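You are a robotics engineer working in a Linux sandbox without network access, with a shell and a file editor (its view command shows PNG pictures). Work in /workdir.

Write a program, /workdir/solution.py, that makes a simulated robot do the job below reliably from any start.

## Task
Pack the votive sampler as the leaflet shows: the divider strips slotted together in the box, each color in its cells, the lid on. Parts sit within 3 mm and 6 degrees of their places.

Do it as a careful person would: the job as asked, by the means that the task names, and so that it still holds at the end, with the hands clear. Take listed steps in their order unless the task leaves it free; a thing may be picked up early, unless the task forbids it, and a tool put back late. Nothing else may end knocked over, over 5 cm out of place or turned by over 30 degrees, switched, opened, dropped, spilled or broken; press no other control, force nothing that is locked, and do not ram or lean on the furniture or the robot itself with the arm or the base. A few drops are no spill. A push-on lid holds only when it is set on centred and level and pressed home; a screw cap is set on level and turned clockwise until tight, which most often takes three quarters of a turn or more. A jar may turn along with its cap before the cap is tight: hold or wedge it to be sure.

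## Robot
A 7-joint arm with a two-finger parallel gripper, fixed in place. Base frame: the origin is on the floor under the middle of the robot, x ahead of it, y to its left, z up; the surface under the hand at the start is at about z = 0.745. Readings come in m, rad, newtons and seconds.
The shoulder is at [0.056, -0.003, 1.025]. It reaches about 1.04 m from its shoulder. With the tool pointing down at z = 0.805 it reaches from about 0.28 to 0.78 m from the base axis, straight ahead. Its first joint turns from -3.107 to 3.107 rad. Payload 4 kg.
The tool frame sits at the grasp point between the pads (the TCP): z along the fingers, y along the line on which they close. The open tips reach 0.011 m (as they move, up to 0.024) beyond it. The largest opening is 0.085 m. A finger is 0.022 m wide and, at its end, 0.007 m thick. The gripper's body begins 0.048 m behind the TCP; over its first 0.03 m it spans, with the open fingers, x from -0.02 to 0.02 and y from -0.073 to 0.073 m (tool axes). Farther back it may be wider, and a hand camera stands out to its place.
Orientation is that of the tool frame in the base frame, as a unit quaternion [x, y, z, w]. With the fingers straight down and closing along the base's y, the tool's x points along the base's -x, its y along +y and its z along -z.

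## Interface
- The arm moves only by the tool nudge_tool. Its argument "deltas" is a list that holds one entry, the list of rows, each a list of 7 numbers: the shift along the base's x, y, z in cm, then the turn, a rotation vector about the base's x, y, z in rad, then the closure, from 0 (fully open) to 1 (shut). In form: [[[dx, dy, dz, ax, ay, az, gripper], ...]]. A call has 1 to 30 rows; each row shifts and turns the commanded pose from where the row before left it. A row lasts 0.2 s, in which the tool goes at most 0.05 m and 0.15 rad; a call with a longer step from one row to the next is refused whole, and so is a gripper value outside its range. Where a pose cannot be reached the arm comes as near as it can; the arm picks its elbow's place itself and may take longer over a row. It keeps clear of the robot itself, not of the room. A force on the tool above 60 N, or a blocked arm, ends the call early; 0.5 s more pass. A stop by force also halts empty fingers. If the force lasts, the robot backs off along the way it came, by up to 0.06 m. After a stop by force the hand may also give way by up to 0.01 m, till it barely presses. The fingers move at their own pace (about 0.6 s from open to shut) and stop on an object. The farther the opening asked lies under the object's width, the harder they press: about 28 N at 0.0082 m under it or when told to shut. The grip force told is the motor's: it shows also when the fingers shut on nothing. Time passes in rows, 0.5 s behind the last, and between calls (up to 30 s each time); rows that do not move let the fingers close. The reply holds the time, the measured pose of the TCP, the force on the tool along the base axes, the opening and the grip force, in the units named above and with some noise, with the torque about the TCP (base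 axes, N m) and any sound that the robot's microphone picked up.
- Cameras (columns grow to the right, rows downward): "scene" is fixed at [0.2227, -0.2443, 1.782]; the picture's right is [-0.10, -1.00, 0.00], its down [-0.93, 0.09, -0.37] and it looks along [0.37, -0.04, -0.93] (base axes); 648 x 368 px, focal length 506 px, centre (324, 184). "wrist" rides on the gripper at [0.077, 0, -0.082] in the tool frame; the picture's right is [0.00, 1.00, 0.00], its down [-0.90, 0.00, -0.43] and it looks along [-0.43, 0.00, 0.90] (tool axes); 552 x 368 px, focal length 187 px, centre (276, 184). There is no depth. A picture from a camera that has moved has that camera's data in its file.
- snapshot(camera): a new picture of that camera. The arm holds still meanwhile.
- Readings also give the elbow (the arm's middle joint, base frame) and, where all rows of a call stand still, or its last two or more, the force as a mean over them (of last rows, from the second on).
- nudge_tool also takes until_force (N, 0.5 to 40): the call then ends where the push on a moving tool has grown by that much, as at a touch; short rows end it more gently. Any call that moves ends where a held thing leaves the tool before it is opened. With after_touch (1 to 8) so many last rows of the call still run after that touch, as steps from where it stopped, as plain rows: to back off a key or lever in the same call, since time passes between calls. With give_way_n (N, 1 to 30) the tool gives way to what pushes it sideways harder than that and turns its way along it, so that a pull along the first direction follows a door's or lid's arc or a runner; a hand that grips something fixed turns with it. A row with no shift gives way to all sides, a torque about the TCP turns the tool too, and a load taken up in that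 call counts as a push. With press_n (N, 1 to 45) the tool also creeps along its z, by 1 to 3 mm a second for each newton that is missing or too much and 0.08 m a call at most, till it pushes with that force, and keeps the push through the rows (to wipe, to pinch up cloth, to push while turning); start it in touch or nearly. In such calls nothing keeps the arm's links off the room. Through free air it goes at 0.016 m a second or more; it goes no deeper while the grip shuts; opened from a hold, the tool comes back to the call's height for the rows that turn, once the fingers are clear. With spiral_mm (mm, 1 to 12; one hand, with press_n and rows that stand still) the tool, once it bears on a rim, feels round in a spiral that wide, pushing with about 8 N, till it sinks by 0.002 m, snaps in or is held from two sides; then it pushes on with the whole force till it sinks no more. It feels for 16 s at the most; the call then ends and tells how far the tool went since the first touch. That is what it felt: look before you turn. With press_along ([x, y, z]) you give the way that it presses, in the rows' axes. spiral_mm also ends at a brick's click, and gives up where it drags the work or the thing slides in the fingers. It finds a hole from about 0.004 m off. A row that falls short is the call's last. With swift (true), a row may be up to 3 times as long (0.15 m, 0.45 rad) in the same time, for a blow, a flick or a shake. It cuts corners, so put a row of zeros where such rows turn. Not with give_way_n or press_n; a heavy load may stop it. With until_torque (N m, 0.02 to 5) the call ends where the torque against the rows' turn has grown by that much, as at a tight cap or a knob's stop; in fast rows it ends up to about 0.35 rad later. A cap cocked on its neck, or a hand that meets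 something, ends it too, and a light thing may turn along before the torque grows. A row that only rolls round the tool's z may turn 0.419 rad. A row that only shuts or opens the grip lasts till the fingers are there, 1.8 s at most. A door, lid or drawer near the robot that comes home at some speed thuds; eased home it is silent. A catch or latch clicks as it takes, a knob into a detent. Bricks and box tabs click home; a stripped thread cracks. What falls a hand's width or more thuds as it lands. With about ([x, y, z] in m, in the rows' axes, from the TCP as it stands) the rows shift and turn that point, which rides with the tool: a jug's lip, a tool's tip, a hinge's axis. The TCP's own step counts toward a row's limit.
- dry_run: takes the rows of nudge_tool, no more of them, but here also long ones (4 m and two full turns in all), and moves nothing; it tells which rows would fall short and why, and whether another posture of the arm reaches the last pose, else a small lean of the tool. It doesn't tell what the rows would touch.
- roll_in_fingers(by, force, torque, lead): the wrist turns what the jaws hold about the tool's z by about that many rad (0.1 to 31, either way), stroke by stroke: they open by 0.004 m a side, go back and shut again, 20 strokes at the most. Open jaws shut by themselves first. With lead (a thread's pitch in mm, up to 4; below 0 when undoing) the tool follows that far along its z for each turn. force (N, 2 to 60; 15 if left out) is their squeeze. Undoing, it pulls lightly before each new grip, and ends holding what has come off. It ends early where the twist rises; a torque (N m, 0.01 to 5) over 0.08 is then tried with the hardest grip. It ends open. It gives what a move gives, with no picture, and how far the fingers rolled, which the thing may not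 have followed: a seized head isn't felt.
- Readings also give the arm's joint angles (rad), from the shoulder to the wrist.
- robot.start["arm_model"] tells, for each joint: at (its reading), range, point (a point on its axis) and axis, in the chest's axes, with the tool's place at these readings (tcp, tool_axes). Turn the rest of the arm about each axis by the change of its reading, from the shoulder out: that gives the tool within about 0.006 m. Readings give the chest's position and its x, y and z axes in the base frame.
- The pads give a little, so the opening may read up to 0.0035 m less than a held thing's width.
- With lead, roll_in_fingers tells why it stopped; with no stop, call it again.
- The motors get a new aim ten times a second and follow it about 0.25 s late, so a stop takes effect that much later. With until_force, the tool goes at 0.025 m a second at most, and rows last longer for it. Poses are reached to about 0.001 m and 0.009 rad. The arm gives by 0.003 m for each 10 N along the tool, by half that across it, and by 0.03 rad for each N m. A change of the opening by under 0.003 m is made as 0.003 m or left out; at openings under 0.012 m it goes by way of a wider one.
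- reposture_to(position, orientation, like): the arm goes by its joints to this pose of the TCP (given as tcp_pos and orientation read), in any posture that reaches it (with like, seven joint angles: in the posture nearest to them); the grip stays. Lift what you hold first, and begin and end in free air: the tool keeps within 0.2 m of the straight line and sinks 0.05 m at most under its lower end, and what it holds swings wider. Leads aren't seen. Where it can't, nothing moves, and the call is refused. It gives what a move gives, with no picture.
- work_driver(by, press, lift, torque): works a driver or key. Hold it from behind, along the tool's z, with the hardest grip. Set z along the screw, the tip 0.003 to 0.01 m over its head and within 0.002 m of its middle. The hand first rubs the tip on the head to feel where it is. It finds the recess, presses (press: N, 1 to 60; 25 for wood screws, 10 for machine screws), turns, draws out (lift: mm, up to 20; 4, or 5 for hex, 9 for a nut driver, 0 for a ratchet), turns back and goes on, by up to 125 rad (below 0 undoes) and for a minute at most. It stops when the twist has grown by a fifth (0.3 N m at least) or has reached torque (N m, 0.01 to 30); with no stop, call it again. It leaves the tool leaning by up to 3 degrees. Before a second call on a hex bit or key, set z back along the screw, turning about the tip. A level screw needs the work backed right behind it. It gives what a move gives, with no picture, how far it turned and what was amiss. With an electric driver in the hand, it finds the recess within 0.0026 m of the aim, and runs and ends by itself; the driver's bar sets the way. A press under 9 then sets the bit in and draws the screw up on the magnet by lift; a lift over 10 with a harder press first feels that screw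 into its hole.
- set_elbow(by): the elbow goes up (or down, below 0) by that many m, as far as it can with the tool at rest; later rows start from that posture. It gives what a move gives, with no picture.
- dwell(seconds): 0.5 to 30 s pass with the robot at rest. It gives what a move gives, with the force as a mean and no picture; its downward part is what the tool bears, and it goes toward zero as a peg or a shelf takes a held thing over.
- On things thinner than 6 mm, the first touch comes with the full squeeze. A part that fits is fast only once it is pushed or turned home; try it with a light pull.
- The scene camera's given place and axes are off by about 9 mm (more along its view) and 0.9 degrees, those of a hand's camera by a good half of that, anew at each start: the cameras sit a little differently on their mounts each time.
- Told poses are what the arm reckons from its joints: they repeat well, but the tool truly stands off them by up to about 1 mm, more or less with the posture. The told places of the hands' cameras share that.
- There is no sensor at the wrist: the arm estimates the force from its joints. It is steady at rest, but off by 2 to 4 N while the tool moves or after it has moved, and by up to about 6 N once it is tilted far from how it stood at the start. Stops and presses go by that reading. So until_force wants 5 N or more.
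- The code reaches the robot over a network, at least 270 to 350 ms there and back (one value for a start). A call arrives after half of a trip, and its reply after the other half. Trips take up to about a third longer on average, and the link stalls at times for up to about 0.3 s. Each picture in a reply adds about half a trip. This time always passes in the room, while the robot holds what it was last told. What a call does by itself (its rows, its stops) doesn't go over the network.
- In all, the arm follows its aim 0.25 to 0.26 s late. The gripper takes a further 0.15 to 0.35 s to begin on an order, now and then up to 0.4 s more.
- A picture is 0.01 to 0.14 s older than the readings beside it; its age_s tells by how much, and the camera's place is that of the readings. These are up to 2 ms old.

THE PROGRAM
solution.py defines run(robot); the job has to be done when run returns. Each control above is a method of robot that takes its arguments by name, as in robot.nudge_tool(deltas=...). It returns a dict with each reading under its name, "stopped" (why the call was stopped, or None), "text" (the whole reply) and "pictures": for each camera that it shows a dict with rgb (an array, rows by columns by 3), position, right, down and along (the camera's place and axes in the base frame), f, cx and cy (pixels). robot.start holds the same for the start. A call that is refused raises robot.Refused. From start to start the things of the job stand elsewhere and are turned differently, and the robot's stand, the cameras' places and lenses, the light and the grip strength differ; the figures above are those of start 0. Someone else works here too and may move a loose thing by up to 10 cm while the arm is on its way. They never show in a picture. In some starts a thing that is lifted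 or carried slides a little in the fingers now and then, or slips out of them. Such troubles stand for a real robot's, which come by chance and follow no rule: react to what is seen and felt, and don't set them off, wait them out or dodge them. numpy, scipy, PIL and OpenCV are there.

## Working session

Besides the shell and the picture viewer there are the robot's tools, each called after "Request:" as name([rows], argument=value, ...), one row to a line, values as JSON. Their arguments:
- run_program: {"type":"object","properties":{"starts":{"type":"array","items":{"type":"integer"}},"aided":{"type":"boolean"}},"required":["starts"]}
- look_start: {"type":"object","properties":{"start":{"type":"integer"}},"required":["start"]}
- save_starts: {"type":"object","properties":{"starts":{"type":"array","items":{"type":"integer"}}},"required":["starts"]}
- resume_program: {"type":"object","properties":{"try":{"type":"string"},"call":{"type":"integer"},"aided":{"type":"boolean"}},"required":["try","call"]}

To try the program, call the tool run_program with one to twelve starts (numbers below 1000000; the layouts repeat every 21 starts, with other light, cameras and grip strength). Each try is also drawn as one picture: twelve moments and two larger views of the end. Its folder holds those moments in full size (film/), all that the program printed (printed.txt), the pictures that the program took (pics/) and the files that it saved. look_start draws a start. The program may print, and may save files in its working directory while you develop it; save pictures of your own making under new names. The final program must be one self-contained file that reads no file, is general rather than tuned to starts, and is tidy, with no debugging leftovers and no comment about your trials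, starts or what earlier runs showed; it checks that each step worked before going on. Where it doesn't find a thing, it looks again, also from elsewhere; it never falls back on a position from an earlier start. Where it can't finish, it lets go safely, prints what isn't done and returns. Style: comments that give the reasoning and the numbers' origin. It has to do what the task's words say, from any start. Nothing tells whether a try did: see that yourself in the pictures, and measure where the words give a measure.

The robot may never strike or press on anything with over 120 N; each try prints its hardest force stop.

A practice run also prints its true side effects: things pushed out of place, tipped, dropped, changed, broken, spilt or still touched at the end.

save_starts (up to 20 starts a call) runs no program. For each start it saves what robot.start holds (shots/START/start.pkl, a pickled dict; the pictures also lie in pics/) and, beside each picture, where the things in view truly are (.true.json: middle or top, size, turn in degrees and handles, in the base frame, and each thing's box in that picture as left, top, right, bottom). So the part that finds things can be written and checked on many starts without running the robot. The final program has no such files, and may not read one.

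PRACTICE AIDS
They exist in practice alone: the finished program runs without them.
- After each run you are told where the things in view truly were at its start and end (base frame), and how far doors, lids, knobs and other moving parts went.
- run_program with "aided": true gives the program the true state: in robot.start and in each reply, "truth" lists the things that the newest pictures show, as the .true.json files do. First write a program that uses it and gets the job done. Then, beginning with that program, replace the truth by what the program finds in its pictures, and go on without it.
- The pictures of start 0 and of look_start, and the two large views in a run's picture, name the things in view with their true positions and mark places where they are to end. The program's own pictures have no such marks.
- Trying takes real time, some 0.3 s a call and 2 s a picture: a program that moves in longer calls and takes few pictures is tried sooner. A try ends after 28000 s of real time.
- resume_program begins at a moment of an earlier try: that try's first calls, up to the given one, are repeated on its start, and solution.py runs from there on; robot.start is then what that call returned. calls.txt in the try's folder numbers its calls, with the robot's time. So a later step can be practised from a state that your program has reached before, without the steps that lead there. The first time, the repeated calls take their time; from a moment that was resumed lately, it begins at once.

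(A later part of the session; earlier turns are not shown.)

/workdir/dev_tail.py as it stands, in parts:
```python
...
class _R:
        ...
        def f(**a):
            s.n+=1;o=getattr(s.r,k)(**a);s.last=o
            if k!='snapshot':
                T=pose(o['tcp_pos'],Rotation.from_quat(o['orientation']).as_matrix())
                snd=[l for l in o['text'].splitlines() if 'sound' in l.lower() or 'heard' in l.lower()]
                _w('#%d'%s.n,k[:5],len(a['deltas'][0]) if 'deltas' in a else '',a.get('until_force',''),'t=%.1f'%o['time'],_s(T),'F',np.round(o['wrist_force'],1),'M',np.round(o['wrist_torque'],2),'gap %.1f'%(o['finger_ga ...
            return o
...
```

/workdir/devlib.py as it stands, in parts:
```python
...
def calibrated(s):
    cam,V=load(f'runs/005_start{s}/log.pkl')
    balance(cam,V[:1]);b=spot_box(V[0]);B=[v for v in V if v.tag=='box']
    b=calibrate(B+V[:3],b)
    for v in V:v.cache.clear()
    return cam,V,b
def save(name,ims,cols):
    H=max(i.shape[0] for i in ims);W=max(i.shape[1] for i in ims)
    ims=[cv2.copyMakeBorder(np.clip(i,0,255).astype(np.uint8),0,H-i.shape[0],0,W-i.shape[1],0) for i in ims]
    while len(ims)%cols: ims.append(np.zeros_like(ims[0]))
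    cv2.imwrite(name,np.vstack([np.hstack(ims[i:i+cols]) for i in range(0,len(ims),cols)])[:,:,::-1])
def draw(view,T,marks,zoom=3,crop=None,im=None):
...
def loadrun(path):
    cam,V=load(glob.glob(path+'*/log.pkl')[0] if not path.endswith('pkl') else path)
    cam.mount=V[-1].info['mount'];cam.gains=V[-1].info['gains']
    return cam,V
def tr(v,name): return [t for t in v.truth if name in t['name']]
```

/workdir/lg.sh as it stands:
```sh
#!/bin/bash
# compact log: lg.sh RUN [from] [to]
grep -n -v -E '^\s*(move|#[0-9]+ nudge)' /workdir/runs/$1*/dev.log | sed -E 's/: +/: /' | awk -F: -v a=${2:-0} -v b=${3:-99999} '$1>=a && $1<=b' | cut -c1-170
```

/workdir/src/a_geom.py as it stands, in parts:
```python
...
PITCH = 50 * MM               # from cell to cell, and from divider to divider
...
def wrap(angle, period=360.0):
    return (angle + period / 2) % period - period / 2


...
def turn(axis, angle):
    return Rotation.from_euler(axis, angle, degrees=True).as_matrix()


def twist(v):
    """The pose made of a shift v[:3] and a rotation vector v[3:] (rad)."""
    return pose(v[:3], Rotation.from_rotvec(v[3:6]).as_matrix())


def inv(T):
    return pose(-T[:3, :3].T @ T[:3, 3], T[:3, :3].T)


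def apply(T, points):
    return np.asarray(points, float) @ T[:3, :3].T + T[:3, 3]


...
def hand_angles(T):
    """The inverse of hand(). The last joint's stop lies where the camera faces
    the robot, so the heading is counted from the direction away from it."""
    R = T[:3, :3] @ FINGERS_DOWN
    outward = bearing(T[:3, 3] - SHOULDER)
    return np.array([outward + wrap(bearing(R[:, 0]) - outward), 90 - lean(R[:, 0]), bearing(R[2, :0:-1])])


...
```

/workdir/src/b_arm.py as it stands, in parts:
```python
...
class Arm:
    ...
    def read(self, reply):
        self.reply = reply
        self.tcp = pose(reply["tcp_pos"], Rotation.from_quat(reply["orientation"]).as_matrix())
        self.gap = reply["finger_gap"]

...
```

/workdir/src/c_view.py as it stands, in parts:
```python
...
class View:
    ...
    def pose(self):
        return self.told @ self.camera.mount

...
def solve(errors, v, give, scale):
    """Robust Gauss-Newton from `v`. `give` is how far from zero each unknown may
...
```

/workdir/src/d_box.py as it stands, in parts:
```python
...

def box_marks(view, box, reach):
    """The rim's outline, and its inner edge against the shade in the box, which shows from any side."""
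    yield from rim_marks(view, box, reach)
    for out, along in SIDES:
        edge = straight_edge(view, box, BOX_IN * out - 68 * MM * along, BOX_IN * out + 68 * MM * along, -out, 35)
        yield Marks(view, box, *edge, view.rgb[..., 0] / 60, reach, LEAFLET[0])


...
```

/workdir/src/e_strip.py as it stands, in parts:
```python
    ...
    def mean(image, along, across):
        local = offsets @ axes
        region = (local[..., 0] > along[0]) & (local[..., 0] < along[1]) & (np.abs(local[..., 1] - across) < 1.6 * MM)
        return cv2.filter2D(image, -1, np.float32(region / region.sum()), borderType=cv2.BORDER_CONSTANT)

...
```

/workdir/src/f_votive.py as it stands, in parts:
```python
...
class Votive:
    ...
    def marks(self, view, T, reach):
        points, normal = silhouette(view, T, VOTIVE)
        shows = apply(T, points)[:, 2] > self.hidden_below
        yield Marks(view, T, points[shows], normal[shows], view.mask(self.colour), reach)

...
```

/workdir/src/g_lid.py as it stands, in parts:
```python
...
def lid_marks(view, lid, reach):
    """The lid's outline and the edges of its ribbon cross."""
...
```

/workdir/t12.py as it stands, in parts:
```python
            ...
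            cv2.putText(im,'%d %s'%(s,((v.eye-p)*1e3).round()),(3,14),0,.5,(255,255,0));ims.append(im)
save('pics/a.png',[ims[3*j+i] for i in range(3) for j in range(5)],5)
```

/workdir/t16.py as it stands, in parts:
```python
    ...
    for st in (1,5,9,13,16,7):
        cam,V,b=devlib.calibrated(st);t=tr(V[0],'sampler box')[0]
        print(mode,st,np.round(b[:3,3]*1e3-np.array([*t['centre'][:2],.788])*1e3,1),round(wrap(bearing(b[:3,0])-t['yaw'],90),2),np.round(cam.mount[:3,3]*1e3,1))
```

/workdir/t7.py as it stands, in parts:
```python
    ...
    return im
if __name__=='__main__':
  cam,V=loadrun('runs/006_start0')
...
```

View /workdir/runs/008_start3/film.png

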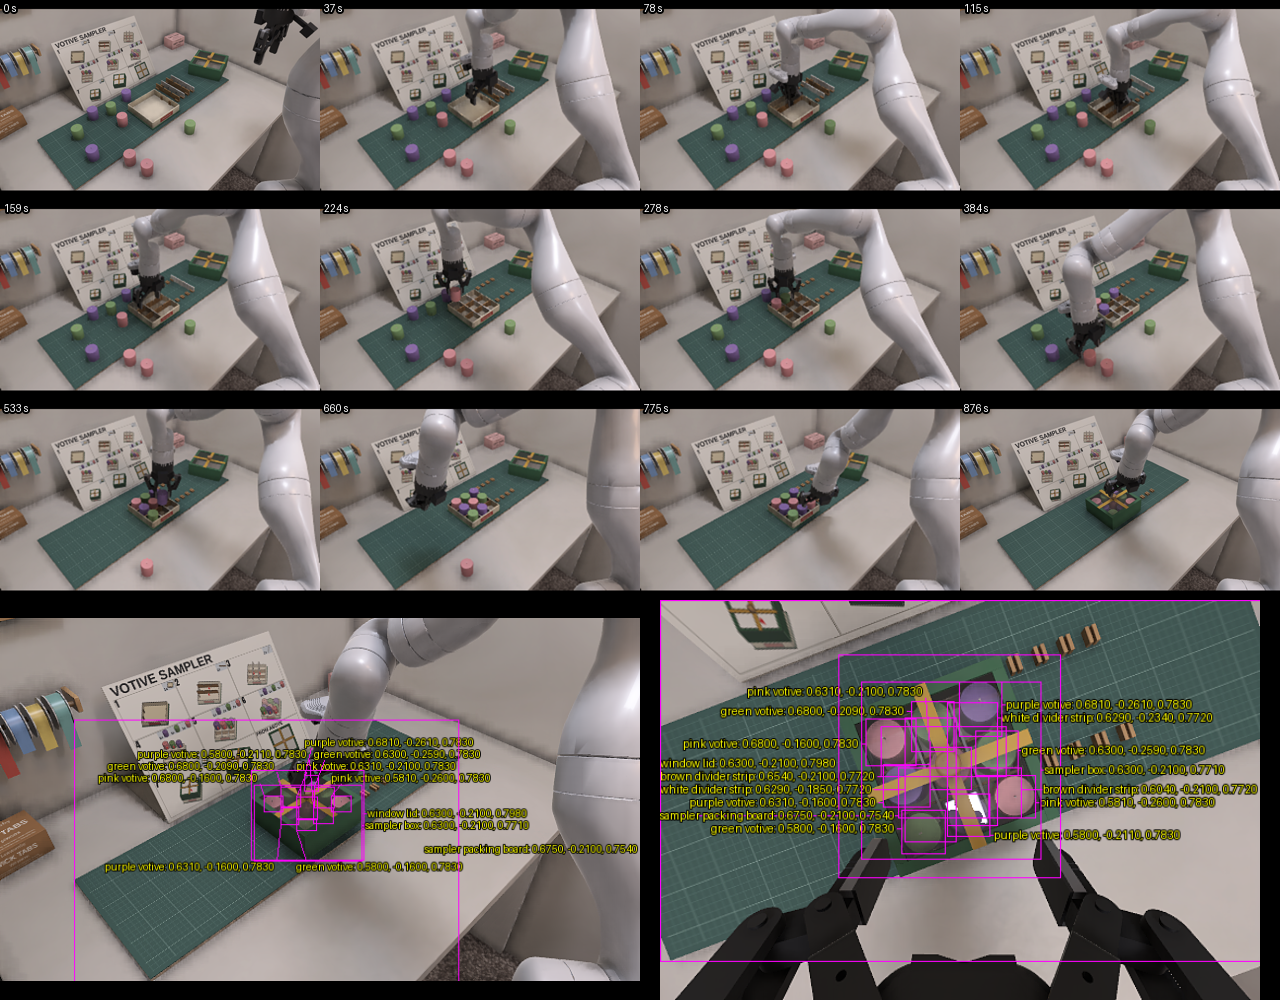

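```bash
cd /workdir && ./lg.sh 008_start3 | grep -E "fill|inspect|carry|fit_votive|note|recover" | grep -v "look v" | cut -c1-190 | sed -n 1,200p | tail -75
```

```text
431: > carry  purpleT[767.1 -6.4 777.5|0.0 -0.4 -1.2] graspH[766.9 -5.9 803.9|0.0 0.4 -1.2] gap 60 toH[628.0 -159.7 811.4|-38.6 0.0 0.0] (1,0)
471: < carry = purpleT[630.0 -159.8 781.8|5.4 0.0 0.0]
472: > fill  (1,1)
473: > inspect  pinkT[498.6 21.5 768.8|0.0 0.0 0.0]
486: < fit_votive (v44,v45) pink [0.4982 0.0208 0.7688] = (pinkT[498.9 20.8 766.3|-0.0 -0.7 0.3],0.95)
487: > note  0.2755
488: < inspect = pinkT[498.9 20.8 766.3|-0.0 -0.7 0.3]
489: > carry  pinkT[498.9 20.8 766.3|-0.0 -0.7 0.3] graspH[498.6 20.7 792.7|-0.0 0.7 0.3] gap 60 toH[628.4 -209.6 811.4|-44.7 0.0 0.0] (1,1)
529: < carry = pinkT[629.9 -210.5 781.8|1.1 0.0 0.0]
530: > fill  (1,2)
531: > inspect  greenT[717.8 89.9 777.8|0.0 0.0 0.0]
542: < fit_votive (v49,v50) green [0.7175 0.0901 0.7778] = (greenT[718.2 89.8 776.8|0.0 -1.4 -0.8],0.9667)
543: > note  0.2181
544: < inspect = greenT[718.2 89.8 776.8|0.0 -1.4 -0.8]
545: > carry  greenT[718.2 89.8 776.8|0.0 -1.4 -0.8] graspH[717.6 90.2 803.1|0.0 1.4 -0.8] gap 60 toH[628.8 -259.4 811.4|-44.7 0.0 0.0] (1,2)
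585: < carry = greenT[629.1 -259.5 781.8|-7.2 0.0 0.0]
586: > fill  (2,0)
587: > inspect  greenT[450.6 -230.6 768.8|0.0 0.0 0.0]
602: < fit_votive (v54,v55) green [ 0.4504 -0.2309 0.7688] = (greenT[450.6 -231.4 768.1|0.0 -0.4 -1.3],0.9667)
603: > note  0.1352
604: < inspect = greenT[450.6 -231.4 768.1|0.0 -0.4 -1.3]
605: > carry  greenT[450.6 -231.4 768.1|0.0 -0.4 -1.3] graspH[450.4 -230.8 794.4|-30.0 1.0 -0.9] gap 60 toH[578.1 -159.9 811.4|-38.6 0.0 0.0] (2,0)
641: < carry = greenT[579.6 -160.3 781.8|3.8 0.0 0.0]
642: > fill  (2,1)
643: > inspect  purpleT[597.1 103.1 777.8|0.0 0.0 0.0]
658: < fit_votive (v59,v60) purple [0.5968 0.1025 0.7778] = (purpleT[597.3 102.4 776.1|0.0 -0.7 -0.2],0.95)
659: > note  0.2083
660: < inspect = purpleT[597.3 102.4 776.1|0.0 -0.7 -0.2]
661: > carry  purpleT[597.3 102.4 776.1|0.0 -0.7 -0.2] graspH[597.0 102.5 802.4|15.0 0.7 -0.4] gap 60 toH[578.5 -209.7 811.4|-44.6 0.0 0.0] (2,1)
699: < carry = purpleT[579.9 -211.7 781.8|6.4 0.0 0.0]
700: > inspect  purpleT[579.9 -211.7 781.8|6.4 0.0 0.0]
716: < fit_votive (v64,v65) purple [ 0.5791 -0.2116 0.7818] = (purpleT[579.6 -214.6 779.3|0.0 -0.5 -7.7],0.9326)
717: > note  0.3886
718: < inspect = purpleT[579.6 -214.6 779.3|0.0 -0.5 -7.7]
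719: ! fill Retry('a purple votive cannot be gripped')
720: > recover  False
741: > fill  (2,1)
742: > inspect  purpleT[579.6 -214.6 779.3|0.0 -0.5 -7.7]
760: < fit_votive (v69,v70) purple [ 0.5792 -0.2118 0.7818] = (purpleT[579.6 -213.5 779.6|0.0 -0.2 -4.8],0.9394)
761: > note  0.2098
762: < inspect = purpleT[579.6 -213.5 779.6|0.0 -0.2 -4.8]
763: ! fill Retry('a purple votive cannot be gripped')
764: > recover  True
805: > fill  (2,1)
806: > inspect  purpleT[578.5 -211.5 781.8|0.0 0.0 0.0]
820: < fit_votive (v79,v80) purple [ 0.5791 -0.2113 0.7818] = (purpleT[580.5 -214.8 779.4|0.2 -3.0 -8.8],0.8621)
821: > note  0.1284
822: < inspect = purpleT[580.5 -214.8 779.4|0.2 -3.0 -8.8]
823: ! fill Retry('a purple votive cannot be gripped')
824: > recover  True
865: > fill  (2,1)
866: > inspect  purpleT[578.3 -212.0 781.8|0.0 0.0 0.0]
884: < fit_votive (v89,v90) purple [ 0.5791 -0.2114 0.7818] = (purpleT[579.9 -212.4 779.6|0.0 -1.5 -2.5],0.9192)
885: > note  0.1322
886: < inspect = purpleT[579.9 -212.4 779.6|0.0 -1.5 -2.5]
887: > carry  purpleT[579.9 -212.4 779.6|0.0 -1.5 -2.5] graspH[580.4 -212.3 812.2|-45.0 -4.2 -0.8] gap 52 toH[579.5 -211.2 817.5|-44.7 -7.0 0.0] (2,1)
925: < carry = purpleT[579.4 -210.4 781.8|11.3 0.0 0.0]
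926: > fill  (2,2)
927: > inspect  pinkT[429.7 6.1 768.8|0.0 0.0 0.0]
944: < fit_votive (v94,v95) pink [0.4287 0.0057 0.7688] = (pinkT[429.1 5.7 766.5|0.0 -0.1 -0.1],0.9917)
945: > note  0.0789
946: < inspect = pinkT[429.1 5.7 766.5|0.0 -0.1 -0.1]
947: > carry  pinkT[429.1 5.7 766.5|0.0 -0.1 -0.1] graspH[429.1 5.7 792.8|0.0 0.1 -0.1] gap 60 toH[578.9 -259.6 811.4|-44.7 0.0 0.0] (2,2)
991: < carry = pinkT[580.7 -260.2 781.8|-2.1 0.0 0.0]
992: > inspect  pinkT[580.7 -260.2 781.8|-2.1 0.0 0.0]
1004: < fit_votive (v99,v100) pink [ 0.5797 -0.2601 0.7818] = (pinkT[580.3 -262.2 780.2|0.0 -0.9 -5.5],0.9495)
1005: > note  0.1004
1006: < inspect = pinkT[580.3 -262.2 780.2|0.0 -0.9 -5.5]
1007: ! fill Retry('a pink votive cannot be gripped')
1008: > recover  False
1029: > fill  (2,2)
1030: > inspect  pinkT[579.8 -260.1 781.8|0.0 0.0 0.0]
1046: < fit_votive (v104,v105) pink [ 0.5797 -0.2602 0.7818] = (pinkT[579.9 -261.3 780.1|0.0 -0.0 -2.7],0.9596)
1047: > note  0.1009
1048: < inspect = pinkT[579.9 -261.3 780.1|0.0 -0.0 -2.7]
```

```bash
cd /workdir && cat > t17.py <<'E'
from devlib import *
import re
rows=[]
for run in sys.argv[1:]:
  for d in sorted(glob.glob('runs/'+run+'*')):
    cam,V=loadrun(d+'/log.pkl');txt=open(d+'/dev.log').read()
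    for m in re.finditer(r'> carry .*?\((\d),(\d)\)\n(.*?)(< carry = (\w+?)T\[(.*?)\||! carry)',txt,re.S):
        if not m.group(5): continue
        cell=(int(m.group(1)),int(m.group(2)));body=m.group(3)
        fits=re.findall(r'< fit \(v(\d+)\) T\[(.*?)\] (\w+) = \(T\[(.*?)\],(.*?)\)',body)
        P=lambda s:np.array([float(x) for x in s.replace('|',' ').split()])
        vm=[f for f in fits if f[2]=='marks'];bm=[f for f in fits if f[2]=='box_marks']
        v=V[int(vm[-1][0])]
        b=tr(v,'sampler box')[0];B=pose(b['centre'],turn('z',wrap(b['yaw'],90)))
        place=apply(B,[(1-cell[0])*PITCH,(1-cell[1])*PITCH,0])
        t=min(tr(v,'votive'),key=lambda t:np.linalg.norm(np.array(t['centre'])-place))
        R=turn('z',hand_angles(v.tcp)[0])[:2,:2]
        true=(np.array(t['centre'])-place)[:2]@R*1e3
        bb=P(bm[-1][3]);Bm=pose(bb[:3]*1e-3,turn('z',bb[3]))
        meas=(P(vm[-1][3])[:2]-apply(Bm,[(1-cell[0])*PITCH,(1-cell[1])*PITCH,0])[:2]*1e3)@R
        boxerr=(bb[:2]-B[:2,3]*1e3)@R; b0=(P(bm[0][3])[:2]-B[:2,3]*1e3)@R
        ih=P(vm[1][3])-P(vm[1][1])
        rows.append([*true,*meas,*b0,*boxerr,*(ih[:2]@R),ih[2],hand_angles(v.tcp)[0]])
    r=np.array(rows[-9:]);print(d,np.round(r.mean(0),1),'sd',np.round(r.std(0),1))
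r=np.array(rows);print('true xy, meas xy, box before, box after, inhand xyz, heading');print(r.mean(0).round(2),r.std(0).round(2),'max true',np.hypot(r[:,0],r[:,1]).max())
print('big inhand',r[np.abs(r[:,8:11]).max(1)>2.5][:,8:11])
E
python t17.py 008
```

```text
runs/008_start0 [  0.5  -0.1   1.    0.3  -1.   -0.9  -1.   -0.8  -0.3   0.1   0.4 -43.2] sd [0.6 0.6 0.5 0.6 0.2 0.1 0.1 0.1 0.7 0.5 0.7 2.5]
runs/008_start1 [  1.2   0.4   0.9   0.3   0.5  -0.1   0.7  -0.1  -0.5   0.2  -1.4 -43.9] sd [0.8 0.6 0.7 0.3 0.2 0.2 0.1 0.3 0.6 0.3 3.5 2.5]
runs/008_start2 [  0.2   0.7   1.    0.3  -0.6   0.8  -0.6   0.8  -0.2   0.6   0.7 -43.6] sd [0.5 0.5 0.3 0.3 0.1 0.2 0.2 0.2 0.8 0.3 1.2 3.9]
runs/008_start3 [  1.2   1.    1.4   0.3  -0.6   0.1  -0.7  -0.    0.1   0.1   1.8 -43.3] sd [0.8 0.3 0.7 0.4 0.1 0.2 0.1 0.2 0.6 0.4 1.  2.6]
true xy, meas xy, box before, box after, inhand xyz, heading
[  0.79   0.51   1.07   0.27  -0.41  -0.06  -0.41  -0.06  -0.23   0.26   0.45 -43.16] [0.79 0.65 0.59 0.43 0.58 0.62 0.67 0.61 0.7  0.41 2.2  3.11] max true 3.1622776601684874
big inhand [[  0.092    0.2038 -11.2   ]
 [  1.6253   0.3585   3.6   ]
 [  0.6315  -0.6413   2.7   ]
 [ -0.4947   0.2128   3.2   ]
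 [  0.0005   0.1414   3.1   ]]
```

```bash
cd /workdir && sed -n 660,699p runs/008_start3/dev.log | sed -E 's/^ +//' | cut -c1-150; grep -n "fit (v" runs/008_start1/dev.log | grep " marks" | awk 'NR%1==0' | grep -B1 -A2 -E "T\[.*\] marks" | sed -E 's/: +/: /' | head -0; ./lg.sh 008_start1 | grep -E "carry|inspect|note|lower" | grep -v "look v" | tail -32 | cut -c1-150
```

```text
< inspect = purpleT[597.3 102.4 776.1|0.0 -0.7 -0.2]
> carry  purpleT[597.3 102.4 776.1|0.0 -0.7 -0.2] graspH[597.0 102.5 802.4|15.0 0.7 -0.4] gap 60 toH[578.5 -209.7 811.4|-44.6 0.0 0.0] (2,1)
#307 nudge 2  t=514.9 H[618.5 99.4 862.8|137.5 -4.9 0.0] F [-0.1 -1.2 -1.5] M [0.1  0.1  0.02] gap 60.5 0.0 
move H[597.0 102.5 837.4|15.0 0.7 -0.4]
#308 nudge 17  t=519.2 H[598.2 102.4 837.1|15.1 0.9 -0.5] F [ 2.  -0.3 -1.8] M [0.16 0.25 0.17] gap 60.5 0.0 
move H[597.0 102.5 837.4|15.0 0.7 -0.4]
#309 nudge 1  t=520.3 H[598.2 102.6 837.1|15.1 0.9 -0.5] F [ 2.1 -0.3 -1.6] M [0.15 0.23 0.12] gap 60.5 0.1 
move H[597.0 102.5 837.4|15.0 0.7 -0.4]
#310 nudge 1  t=521.3 H[596.8 102.2 837.8|15.1 0.9 -0.5] F [ 2.  -1.4 -2.2] M [0.35 0.49 0.16] gap 60.5 0.0 
#311 look v61 carry
< fit (v61) T[597.3 102.4 776.1|0.0 -0.7 -0.2] marks = (T[596.0 102.7 776.1|0.0 -0.7 -0.2],0.8654)
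> take  H[597.0 102.5 802.4|15.0 0.7 -0.4] 0.042 [[0.6175 0.1023 0.7547] [0.6172 0.1058 0.7547] [0.6163 0.1091 0.7547] [0.6148 0.1123 0.754
move H[597.0 102.5 802.4|15.0 0.7 -0.4]
#312 nudge 4 10 t=524.2 H[597.3 102.3 801.9|14.9 0.6 -0.4] F [ 1.8  0.2 -1.3] M [-0.01  0.32  0.15] gap 60.5 0.1 
#313 nudge 2  t=526.4 H[597.2 102.2 801.8|15.0 0.9 -0.5] F [ 1.8  0.2 -1. ] M [-0.04  0.34  0.15] gap 42.0 31.1 
move H[597.1 102.4 817.3|15.0 0.6 -0.4]
#314 nudge 2  t=527.6 H[596.4 102.4 817.6|15.1 0.8 -0.4] F [ 1.5 -0.5 -2.7] M [ 0.13  0.38 -0.12] gap 42.0 31.5 
move H[596.9 102.4 877.4|15.0 0.7 -0.4]
#315 nudge 2  t=529.5 H[597.0 102.3 877.9|15.1 0.7 -0.6] F [ 0.4 -0.2 -2.5] M [-0.01  0.13  0.01] gap 42.0 30.9 
move H[578.5 -209.7 877.4|-44.6 0.0 0.0]
#316 nudge 11  t=532.5 H[578.3 -210.4 877.5|-44.6 -0.3 0.2] F [ 0.5  0.  -0.6] M [-0.03  0.29  0.12] gap 41.6 30.7 
move H[578.5 -209.7 866.4|-44.6 0.0 0.0]
#317 nudge 1  t=533.5 H[578.3 -209.8 865.8|-44.6 -0.2 0.2] F [ 0.9 -1.7 -1.1] M [0.26 0.21 0.15] gap 41.6 31.0 
#318 look v62 carry
< fit (v62) T[628.5 -209.3 788.2|0.4 0.0 0.0] box_marks = (T[628.6 -209.5 788.2|0.2 0.0 0.0],0.9739)
< fit (v62) T[578.3 -209.7 839.4|-44.6 0.2 0.2] marks = (T[578.1 -209.2 842.6|-44.6 2.8 0.2],1)
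move H[578.0 -209.5 858.2|-44.8 2.6 0.0]
#319 nudge 1  t=535.2 H[578.3 -209.7 858.3|-44.9 2.5 0.2] F [ 1.1 -0.5 -1.4] M [0.21 0.25 0.13] gap 41.6 30.7 
> lower  H[578.0 -209.5 811.8|-44.8 2.6 0.0] touch=7
move H[578.0 -209.5 811.8|-44.8 2.6 0.0]
#320 nudge 5 7 t=538.1 H[577.4 -209.6 811.1|-44.9 2.4 0.1] F [ 0.6 -0.5 -0.3] M [0.14 0.21 0.12] gap 41.6 30.5 
< lower = -0.0007369
#321 nudge 2  t=539.5 H[577.8 -209.9 811.5|-44.9 2.4 0.1] F [ 0.5 -0.6  0.4] M [0.14 0.2  0.13] gap 49.3 0.2 
move H[577.9 -209.5 851.7|-44.8 2.6 0.0]
#322 nudge 4  t=541.1 H[577.8 -209.2 852.0|-45.0 2.6 0.1] F [-0.1 -1.4 -0.4] M [ 0.16  0.05 -0.03] gap 49.3 0.0 
#323 nudge 2  t=542.9 H[577.9 -209.3 852.0|-44.9 2.6 0.1] F [ 0.  -1.5 -0.3] M [ 0.17  0.06 -0.03] gap 85.1 0.0 
#324 look v63 carry
< fit (v63) T[628.6 -209.5 788.2|0.2 0.0 0.0] box_marks = (T[628.4 -209.7 788.2|0.3 0.0 0.0],0.9806)
< fit (v63) T[578.4 -210.0 781.8|0.3 0.0 0.0] marks = (T[579.9 -211.7 781.8|6.4 0.0 0.0],0.9643)
< carry = purpleT[579.9 -211.7 781.8|6.4 0.0 0.0]
667: > inspect  purpleT[461.8 69.9 768.3|0.0 0.0 0.0]
685: > note  0.1653
686: < inspect = purpleT[461.6 69.6 766.7|0.0 -1.7 -0.9]
687: > carry  purpleT[461.6 69.6 766.7|0.0 -1.7 -0.9] graspH[460.8 70.1 793.1|0.0 1.7 -0.9] gap 60 toH[530.4 -110.3 810.9|-45.2 0.0 0.0] (2,1)
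720: > lower  H[529.7 -109.7 811.4|-45.2 3.1 -0.0] touch=7
723: < lower = -0.0003369
731: < carry = purpleT[531.2 -111.7 781.3|-3.7 0.0 0.0]
733: > inspect  pinkT[427.2 226.6 765.1|-6.2 90.0 0.0]
749: > note  0.2559
750: < inspect = pinkT[426.2 227.3 764.4|159.5 84.0 -19.3]
751: > carry  pinkT[426.2 227.3 764.4|159.5 84.0 -19.3] graspH[413.1 230.2 775.9|13.5 40.4 -19.8] gap 52 toH[559.5 184.0 791.5|-30.0 -42.0 0.0] None
785: > lower  H[559.7 184.5 793.3|-30.0 -38.1 0.0] touch=7
788: < lower = 0.004377
795: < carry = pinkT[553.7 186.7 777.3|-38.2 0.0 0.0]
796: > inspect  pinkT[553.7 186.7 777.3|-38.2 0.0 0.0]
812: > note  0.1031
813: < inspect = pinkT[554.5 186.4 776.9|0.0 -0.9 -0.5]
814: > carry  pinkT[554.5 186.4 776.9|0.0 -0.9 -0.5] graspH[554.1 186.6 803.2|15.0 0.7 -0.7] gap 60 toH[530.2 -160.5 810.9|-45.3 0.0 0.0] (2,2)
847: > lower  H[529.4 -159.7 811.3|-45.3 2.1 0.0] touch=7
850: < lower = 0.0005376
858: < carry = pinkT[532.2 -161.4 781.3|0.1 0.0 0.0]
859: > inspect  pinkT[532.2 -161.4 781.3|0.1 0.0 0.0]
872: > note  0.1018
873: < inspect = pinkT[532.1 -161.5 781.0|-0.0 0.4 -2.5]
874: > carry  pinkT[532.1 -161.5 781.0|-0.0 0.4 -2.5] graspH[532.4 -160.1 812.3|-45.0 1.4 -2.1] gap 52 toH[529.9 -160.4 815.9|-45.2 0.0 0.0] (2,2)
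903: > lower  H[530.1 -160.4 812.0|-45.3 2.4 0.0] touch=7
906: < lower = 0.001077
914: < carry = pinkT[531.3 -160.0 781.3|-0.3 0.0 0.0]
970: > lower  H[577.1 -110.2 835.6|0.1 10.6 0.1] touch=12
973: < lower = 0.009562
975: > lower  H[577.1 -110.2 831.6|0.1 10.6 0.1] touch=20
978: < lower = 0.01326
```

```bash
cd /workdir && cat > t18.py <<'E'
from devlib import *
import re
P=lambda s:np.array([float(x) for x in s.replace('|',' ').split()])
def TT(s):
    p=P(s);return pose(p[:3]*1e-3,turn('ZYX',p[3:]))
def inhand(run):
  for d in sorted(glob.glob('runs/'+run+'*')):
    cam,V=loadrun(d+'/log.pkl');txt=open(d+'/dev.log').read()
    for m in re.finditer(r'> carry  (\w+?)T.*?(\(\d,\d\)|None)\n(.*?)(< carry = |! carry)',txt,re.S):
        fits=re.findall(r'< fit \(v(\d+)\) T\[(.*?)\] marks = \(T\[(.*?)\],(.*?)\)',m.group(3))
        if len(fits)<2: continue
        v=V[int(fits[1][0])];T=TT(fits[1][1])
        t=min(tr(v,'votive'),key=lambda t:np.linalg.norm(np.array(t['centre'])-T[:3,3])) if v.truth else None
        yield d,v,m.group(1),T,TT(fits[1][2]),t
def fit2(v,T,marks,give,reaches,axes,b0=0):
    frame=pose(T[:3,3],axes);local=inv(frame)@T;x=np.zeros(7)
    def errors(x):
        return np.concatenate([m.errors(frame@twist(x)@local) for m in M])+x[6]+b0
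    for r in reaches:
        M=list(marks(v,T,r));x=solve(errors,x,give,.25*r);T=frame@twist(x)@local
    return T,x,errors(x),M
if __name__=='__main__':
  ims=[]
  for d,v,c,T,F,t in inhand(sys.argv[1]):
    T2,x,e,M=fit2(v,T,Votive(c,None).marks,(.006,.002,0,0,0,0,1),(6,3,2),v.tcp[:3,:3])
    T3,y,e3,M3=fit2(v,T,Votive(c,None).marks,(.006,.002,.012,0,0,0,0),(6,3,2),v.tcp[:3,:3],0.6)
    print(d[-2:],c[:3],'xy %5.1f %5.1f blur %.2f rms %.2f n %d'%(x[0]*1e3,x[1]*1e3,x[6],e.std(),len(e)),'| xz %5.1f %5.1f rms %.2f'%(y[0]*1e3,y[2]*1e3,e3.std()),'| true-pred',np.round((np.array(t['centre'])-T[:3,3])@v.tcp[:3,:3]*1e3,1),t['tilt'])
    if len(ims)<40:ims.append(draw(v,T2,M,3,380))
  save('pics/a.png',ims[::5],4)
E
python t18.py 008
```

```text
t0 pin xy  -1.2  -0.3 blur 0.16 rms 0.28 n 55 | xz  -2.0   1.0 rms 0.27 | true-pred [ 0.5 -0.9 -3.2] 1
t0 gre xy  -0.1  -0.6 blur -0.02 rms 0.54 n 45 | xz  -1.5   1.6 rms 0.47 | true-pred [ 1.2 -0.6 -3.1] 1
t0 pur xy  -1.3  -0.6 blur 0.22 rms 0.38 n 52 | xz  -2.0   0.8 rms 0.38 | true-pred [ 0.2 -1.  -3. ] 1
t0 pur xy  -0.3   0.4 blur -0.14 rms 0.31 n 55 | xz  -1.7   1.7 rms 0.28 | true-pred [ 0.8 -0.3 -2.4] 1
t0 pin xy  -0.7   0.6 blur 0.08 rms 0.32 n 55 | xz  -1.7   1.2 rms 0.27 | true-pred [ 0.6  0.2 -2.4] 1
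t0 gre xy   0.2  -0.4 blur -0.38 rms 0.33 n 46 | xz  -1.6   2.3 rms 0.57 | true-pred [ 1.2 -0.3 -1.9] 2
t0 gre xy  -0.7   0.1 blur -0.40 rms 0.42 n 51 | xz  -2.6   2.2 rms 0.43 | true-pred [ 0.4  0.  -2.7] 1
t0 pur xy  -0.9  -0.7 blur -0.18 rms 0.37 n 52 | xz  -2.3   1.7 rms 0.37 | true-pred [ 0.  -1.1 -2.3] 2
t0 pin xy  -1.3   0.0 blur 0.09 rms 0.41 n 56 | xz  -2.3   1.1 rms 0.37 | true-pred [ 1.2  0.1 -2.8] 2
t0 pin xy  -2.8  -0.6 blur 0.01 rms 0.48 n 59 | xz  -3.9   1.4 rms 0.48 | true-pred [-1.1 -0.7 -3.5] 4
t1 pin xy  -1.3  -0.0 blur -0.02 rms 0.35 n 42 | xz  -2.7   1.8 rms 0.31 | true-pred [-0.7 -0.5 -2. ] 1
t1 gre xy  -1.0   0.2 blur 0.19 rms 0.40 n 41 | xz  -1.9   1.2 rms 0.39 | true-pred [ 0.7  0.  -3.5] 1
t1 pur xy  -0.6  -0.2 blur 0.14 rms 0.54 n 43 | xz  -1.6   1.3 rms 0.50 | true-pred [ 0.5  0.2 -2.6] 1
t1 pur xy  -1.5   0.1 blur -0.13 rms 0.31 n 42 | xz  -3.2   2.2 rms 0.36 | true-pred [ 0.1  0.2 -2.4] 1
t1 pin xy   0.6  -0.2 blur -0.56 rms 0.56 n 42 | xz  -2.1   3.5 rms 0.42 | true-pred [-0.1 -0.1 -1.3] 1
t1 gre xy   0.2  -0.5 blur -0.30 rms 0.55 n 41 | xz  -1.9   2.7 rms 0.44 | true-pred [-0.4 -0.6 -1.7] 1
t1 gre xy   4.5  -0.1 blur -1.47 rms 0.14 n 19 | xz  -3.7  16.3 rms 0.38 | true-pred [-0.7  0.1  9.8] 2
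t1 pur xy  -1.3   0.0 blur -0.25 rms 0.36 n 41 | xz  -3.3   2.5 rms 0.37 | true-pred [-0.1 -0.1 -2.9] 2
t1 pin xy   3.9   1.0 blur -0.29 rms 0.65 n 54 | xz   2.3   2.4 rms 0.73 | true-pred [2.  0.5 0.5] 3
t1 pin xy   0.0  -0.1 blur -0.37 rms 0.42 n 44 | xz  -2.3   3.0 rms 0.41 | true-pred [ 0.1  0.4 -1.6] 1
t1 pin xy  -0.8  -0.5 blur -0.68 rms 0.48 n 46 | xz  -3.9   4.2 rms 0.46 | true-pred [-1.1  0.2 -1.1] 2
t2 pin xy  -1.7  -1.0 blur -0.23 rms 0.46 n 48 | xz  -3.2   2.1 rms 0.43 | true-pred [-0.9 -0.9 -1.9] 2
t2 gre xy  -0.7  -0.0 blur -0.23 rms 0.40 n 42 | xz  -2.6   2.4 rms 0.37 | true-pred [ 0.8  0.2 -2.4] 1
t2 pur xy  -1.1  -0.3 blur 0.01 rms 0.41 n 41 | xz  -2.4   1.7 rms 0.42 | true-pred [ 0.7  0.3 -2.7] 1
t2 pur xy  -0.6  -1.1 blur -0.06 rms 0.38 n 50 | xz  -1.9   1.8 rms 0.36 | true-pred [ 0.3 -0.4 -2.7] 2
t2 pin xy  -0.2  -0.6 blur -0.53 rms 0.43 n 50 | xz  -2.3   2.9 rms 0.36 | true-pred [ 0.5 -0.3 -1.9] 1
t2 gre xy  -0.4  -0.8 blur -0.38 rms 0.51 n 50 | xz  -2.3   2.6 rms 0.36 | true-pred [ 0.1  0.2 -2. ] 1
t2 gre xy  -1.1  -1.0 blur -0.26 rms 0.38 n 46 | xz  -2.8   2.2 rms 0.37 | true-pred [ 0.1 -0.1 -1.9] 2
t2 pur xy  -0.8  -0.7 blur -0.35 rms 0.27 n 50 | xz  -2.7   2.5 rms 0.31 | true-pred [-0.4 -0.1 -2.3] 1
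t2 pin xy  -1.6  -0.4 blur 0.52 rms 0.38 n 46 | xz  -1.7   0.2 rms 0.36 | true-pred [ 1.3 -0.2 -4.1] 1
t3 pin xy  -2.0  -0.4 blur 0.23 rms 0.27 n 44 | xz  -2.8   1.0 rms 0.28 | true-pred [-0.  -0.5 -1.8] 1
t3 gre xy  -1.6   0.3 blur 0.17 rms 0.45 n 42 | xz  -2.5   1.1 rms 0.43 | true-pred [ 0.7  0.3 -2.1] 1
t3 pur xy  -0.6  -0.2 blur -0.11 rms 0.35 n 43 | xz  -2.3   2.1 rms 0.40 | true-pred [ 0.4 -0.1 -1.4] 1
t3 pur xy  -0.5  -0.3 blur -0.17 rms 0.30 n 46 | xz  -2.3   2.1 rms 0.33 | true-pred [ 0.7 -0.4 -1.1] 1
t3 pin xy  -2.0   0.7 blur 0.60 rms 0.30 n 44 | xz  -1.9  -0.0 rms 0.29 | true-pred [ 0.7 -0.3 -3. ] 1
t3 gre xy  -0.7   0.1 blur 0.04 rms 0.43 n 43 | xz  -2.0   1.5 rms 0.42 | true-pred [ 1.3 -0.5 -2.2] 1
t3 gre xy  -0.6  -0.8 blur -0.18 rms 0.29 n 43 | xz  -2.3   2.1 rms 0.32 | true-pred [ 0.7 -1.5 -1.2] 1
t3 pur xy  -3.4  -0.2 blur 0.83 rms 0.37 n 45 | xz  -2.9  -0.7 rms 0.36 | true-pred [-0.  -1.  -3.6] 1
t3 pur xy  -3.4  -0.6 blur 0.37 rms 0.36 n 49 | xz  -3.9   0.7 rms 0.37 | true-pred [-0.1 -1.  -3.2] 3
t3 pin xy  -2.8  -0.0 blur 0.92 rms 0.40 n 45 | xz  -2.0  -0.9 rms 0.38 | true-pred [ 0.7  0.5 -4. ] 0
```

View /workdir/pics/a.png

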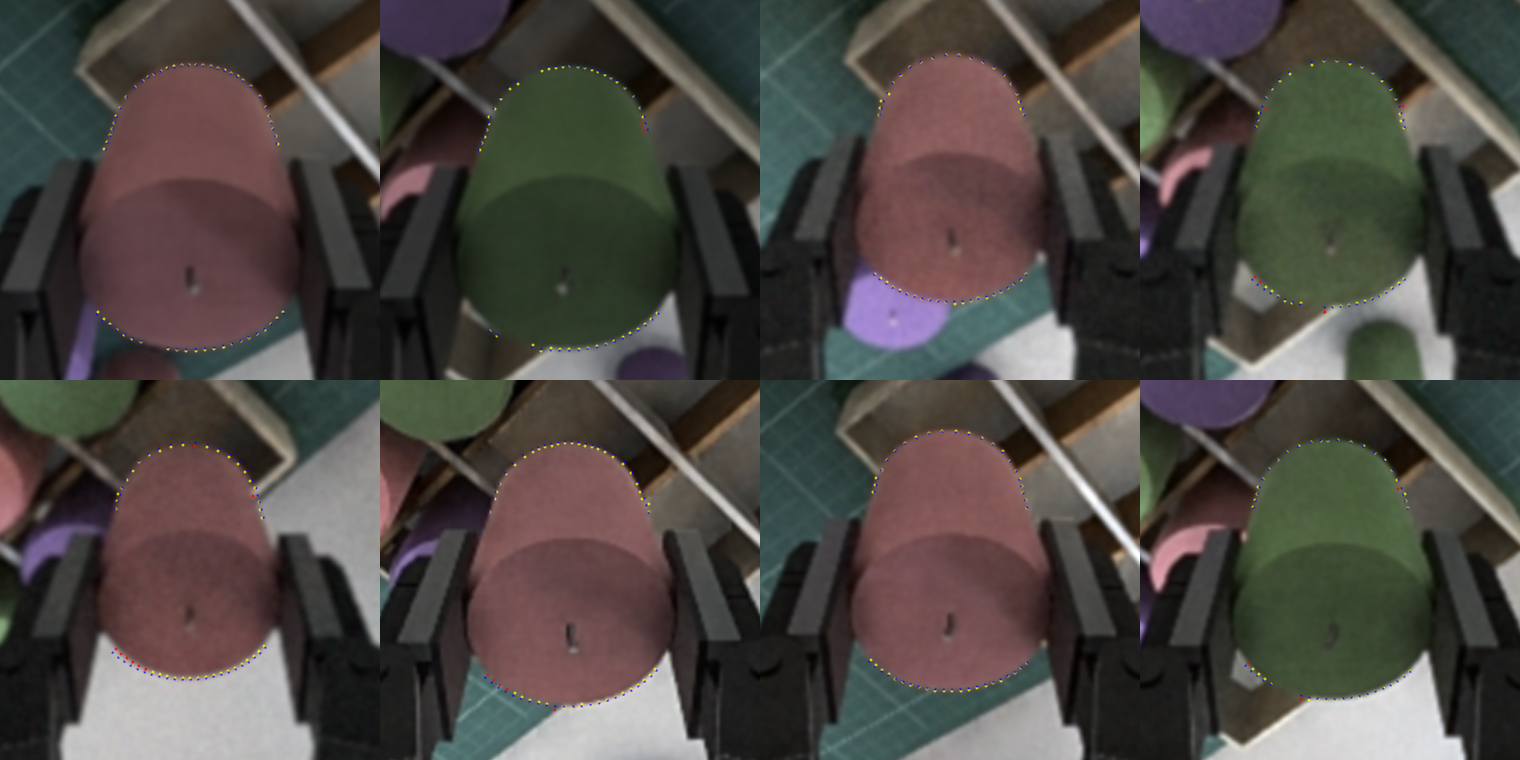

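```bash
cd /workdir && cat > t19.py <<'E'
from t18 import *
ims=[]
for d in sorted(glob.glob('runs/008*')):
    cam,V=loadrun(d+'/log.pkl');txt=open(d+'/dev.log').read()
    F=re.findall(r'< fit \(v(\d+)\) T\[(.*?)\] lid_marks = \(T\[(.*?)\],(.*?)\)',txt)
    for f in F[-4:]:
        v=V[int(f[0])];T=TT(f[2]);t=tr(v,'lid')[0];M=list(lid_marks(v,T,2))
        print(d[-2:],f[0],np.round(T[:3,3]*1e3-np.array([*t['centre'][:2],t['foot_top_z'][0]+.06])*1e3,1),t['foot_top_z'],t['size'],'outline %d/%d %.2f+-%.2f'%(len(M[0].points),M[0].expected,M[0].errors(T).mean(),M[0].errors(T).std()),'ribbon %d/%d'%(sum(len(m.points) for m in M[1:]),sum(m.expected for m in M[1:])),np.round([np.median(m.errors(T)) if len(m.points) else 9 for m in M[1:]],1))
        if d[-1] in '1' : ims.append(draw(v,T,M,1.5))
save('pics/a.png',ims,2)
E
python t19.py; grep -il -E "click|thud" runs/008*/*.txt | head -3; head -c 600 runs/008_start0/calls.txt
```

```text
t0 80 [-0.3  0.1 -0.4] [0.754, 0.834] [0.161, 0.161, 0.08] outline 148/186 0.40+-0.38 ribbon 38/67 [-0.3  0.3  9.   9.   9.   0.6  0.2 -0.3]
t0 81 [0.  0.4 0.2] [0.826, 0.907] [0.161, 0.161, 0.08] outline 130/165 0.09+-0.32 ribbon 32/49 [ 0.1  0.3  9.   9.   9.   0.5  0.9 -0.4]
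t0 82 [-1.7 -0.5 -0.1] [0.797, 0.877] [0.161, 0.161, 0.08] outline 120/165 0.13+-0.58 ribbon 34/49 [ 0.1  0.3  9.   9.   9.  -0.3 -0.1  0.9]
t0 85 [-0.5  0.1 -0.6] [0.758, 0.838] [0.161, 0.161, 0.08] outline 130/203 0.05+-0.46 ribbon 64/96 [ 0.   0.1  0.4  0.5  0.2 -0.   0.3 -0.3]
t1 80 [ 0.1  0.1 -0.1] [0.754, 0.834] [0.161, 0.161, 0.08] outline 97/162 -0.02+-0.43 ribbon 53/86 [ 0.2  0.6 -0.4  0.8  0.7  0.8  0.2  0. ]
t1 81 [-0.3 -0.3  0.5] [0.827, 0.908] [0.161, 0.161, 0.08] outline 78/153 -0.02+-0.63 ribbon 60/85 [-0.1  0.1  9.   9.   0.5 -0.1  0.1  0.1]
t1 82 [-0.6 -0.7  1.4] [0.797, 0.878] [0.161, 0.161, 0.08] outline 86/153 0.05+-0.51 ribbon 58/84 [0.1 0.1 9.  9.  0.2 0.2 0.1 0.1]
t1 85 [0.6 0.4 0.2] [0.758, 0.838] [0.161, 0.161, 0.08] outline 121/181 0.05+-0.45 ribbon 52/96 [ 0.4  0.1 -0.2 -0.   0.1  0.   0.1 -0.1]
t2 70 [0.  0.8 0.3] [0.754, 0.834] [0.161, 0.161, 0.08] outline 143/167 0.03+-0.38 ribbon 62/77 [0.  0.3 9.  0.6 0.3 0.3 0.1 0.1]
t2 71 [-0.1  0.4  0.9] [0.826, 0.907] [0.161, 0.161, 0.08] outline 127/155 -0.08+-0.52 ribbon 44/67 [0.  0.1 9.  0.1 9.  9.  0.3 0.4]
t2 72 [0.5 1.3 0.5] [0.797, 0.877] [0.161, 0.161, 0.08] outline 132/155 -0.03+-0.48 ribbon 44/67 [0.  0.3 9.  0.3 9.  9.  0.1 0.4]
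t2 75 [0.4 1.2 0.5] [0.758, 0.838] [0.161, 0.161, 0.08] outline 151/195 0.08+-0.39 ribbon 67/96 [0.1 0.1 0.3 0.2 0.1 0.3 0.1 0.1]
t3 109 [-1.2  0.1  1. ] [0.754, 0.834] [0.161, 0.161, 0.08] outline 129/147 0.10+-0.32 ribbon 62/67 [-0.1  0.1  0.   0.   0.2  0.   0.2  0.1]
t3 110 [-1.6  0.4  1.3] [0.827, 0.907] [0.161, 0.161, 0.08] outline 126/152 0.01+-0.38 ribbon 41/62 [ 0.3 -0.2  0.2  9.  -0.2  9.   0.1  0. ]
t3 111 [-1.3  0.1  0.7] [0.797, 0.877] [0.161, 0.161, 0.08] outline 128/153 0.06+-0.32 ribbon 40/62 [-0.   0.1  0.1  9.   0.3  9.   0.1  0. ]
t3 114 [-1.5  0.6  0.9] [0.758, 0.838] [0.161, 0.161, 0.08] outline 178/198 0.04+-0.34 ribbon 62/96 [ 0.2  0.2  0.   0.   0.1 -0.1  0.1  0. ]
1 1.7 s nudge_tool
2 7.7 s nudge_tool
3 8.0 s snapshot
4 9.6 s nudge_tool
5 12.8 s nudge_tool
6 13.1 s snapshot
7 16.9 s nudge_tool
8 17.2 s snapshot
9 20.3 s nudge_tool
10 23.1 s nudge_tool
11 24.3 s nudge_tool
12 24.6 s snapshot
13 28.2 s nudge_tool
14 28.5 s snapshot
15 30.5 s nudge_tool
16 30.8 s snapshot
17 34.4 s nudge_tool
18 34.7 s snapshot
19 38.3 s nudge_tool
20 38.6 s snapshot
21 40.5 s nudge_tool
22 40.9 s snapshot
23 44.5 s nudge_tool
24 51.3 s nudge_tool
25 53.4 s nudge_tool
26 54.4 s nudge_tool
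27 55.4 s nudge_tool
28 55.7 s snapshot
29 58.1 s nudge_tool
30 60.3 s nudge_tool
31 
```

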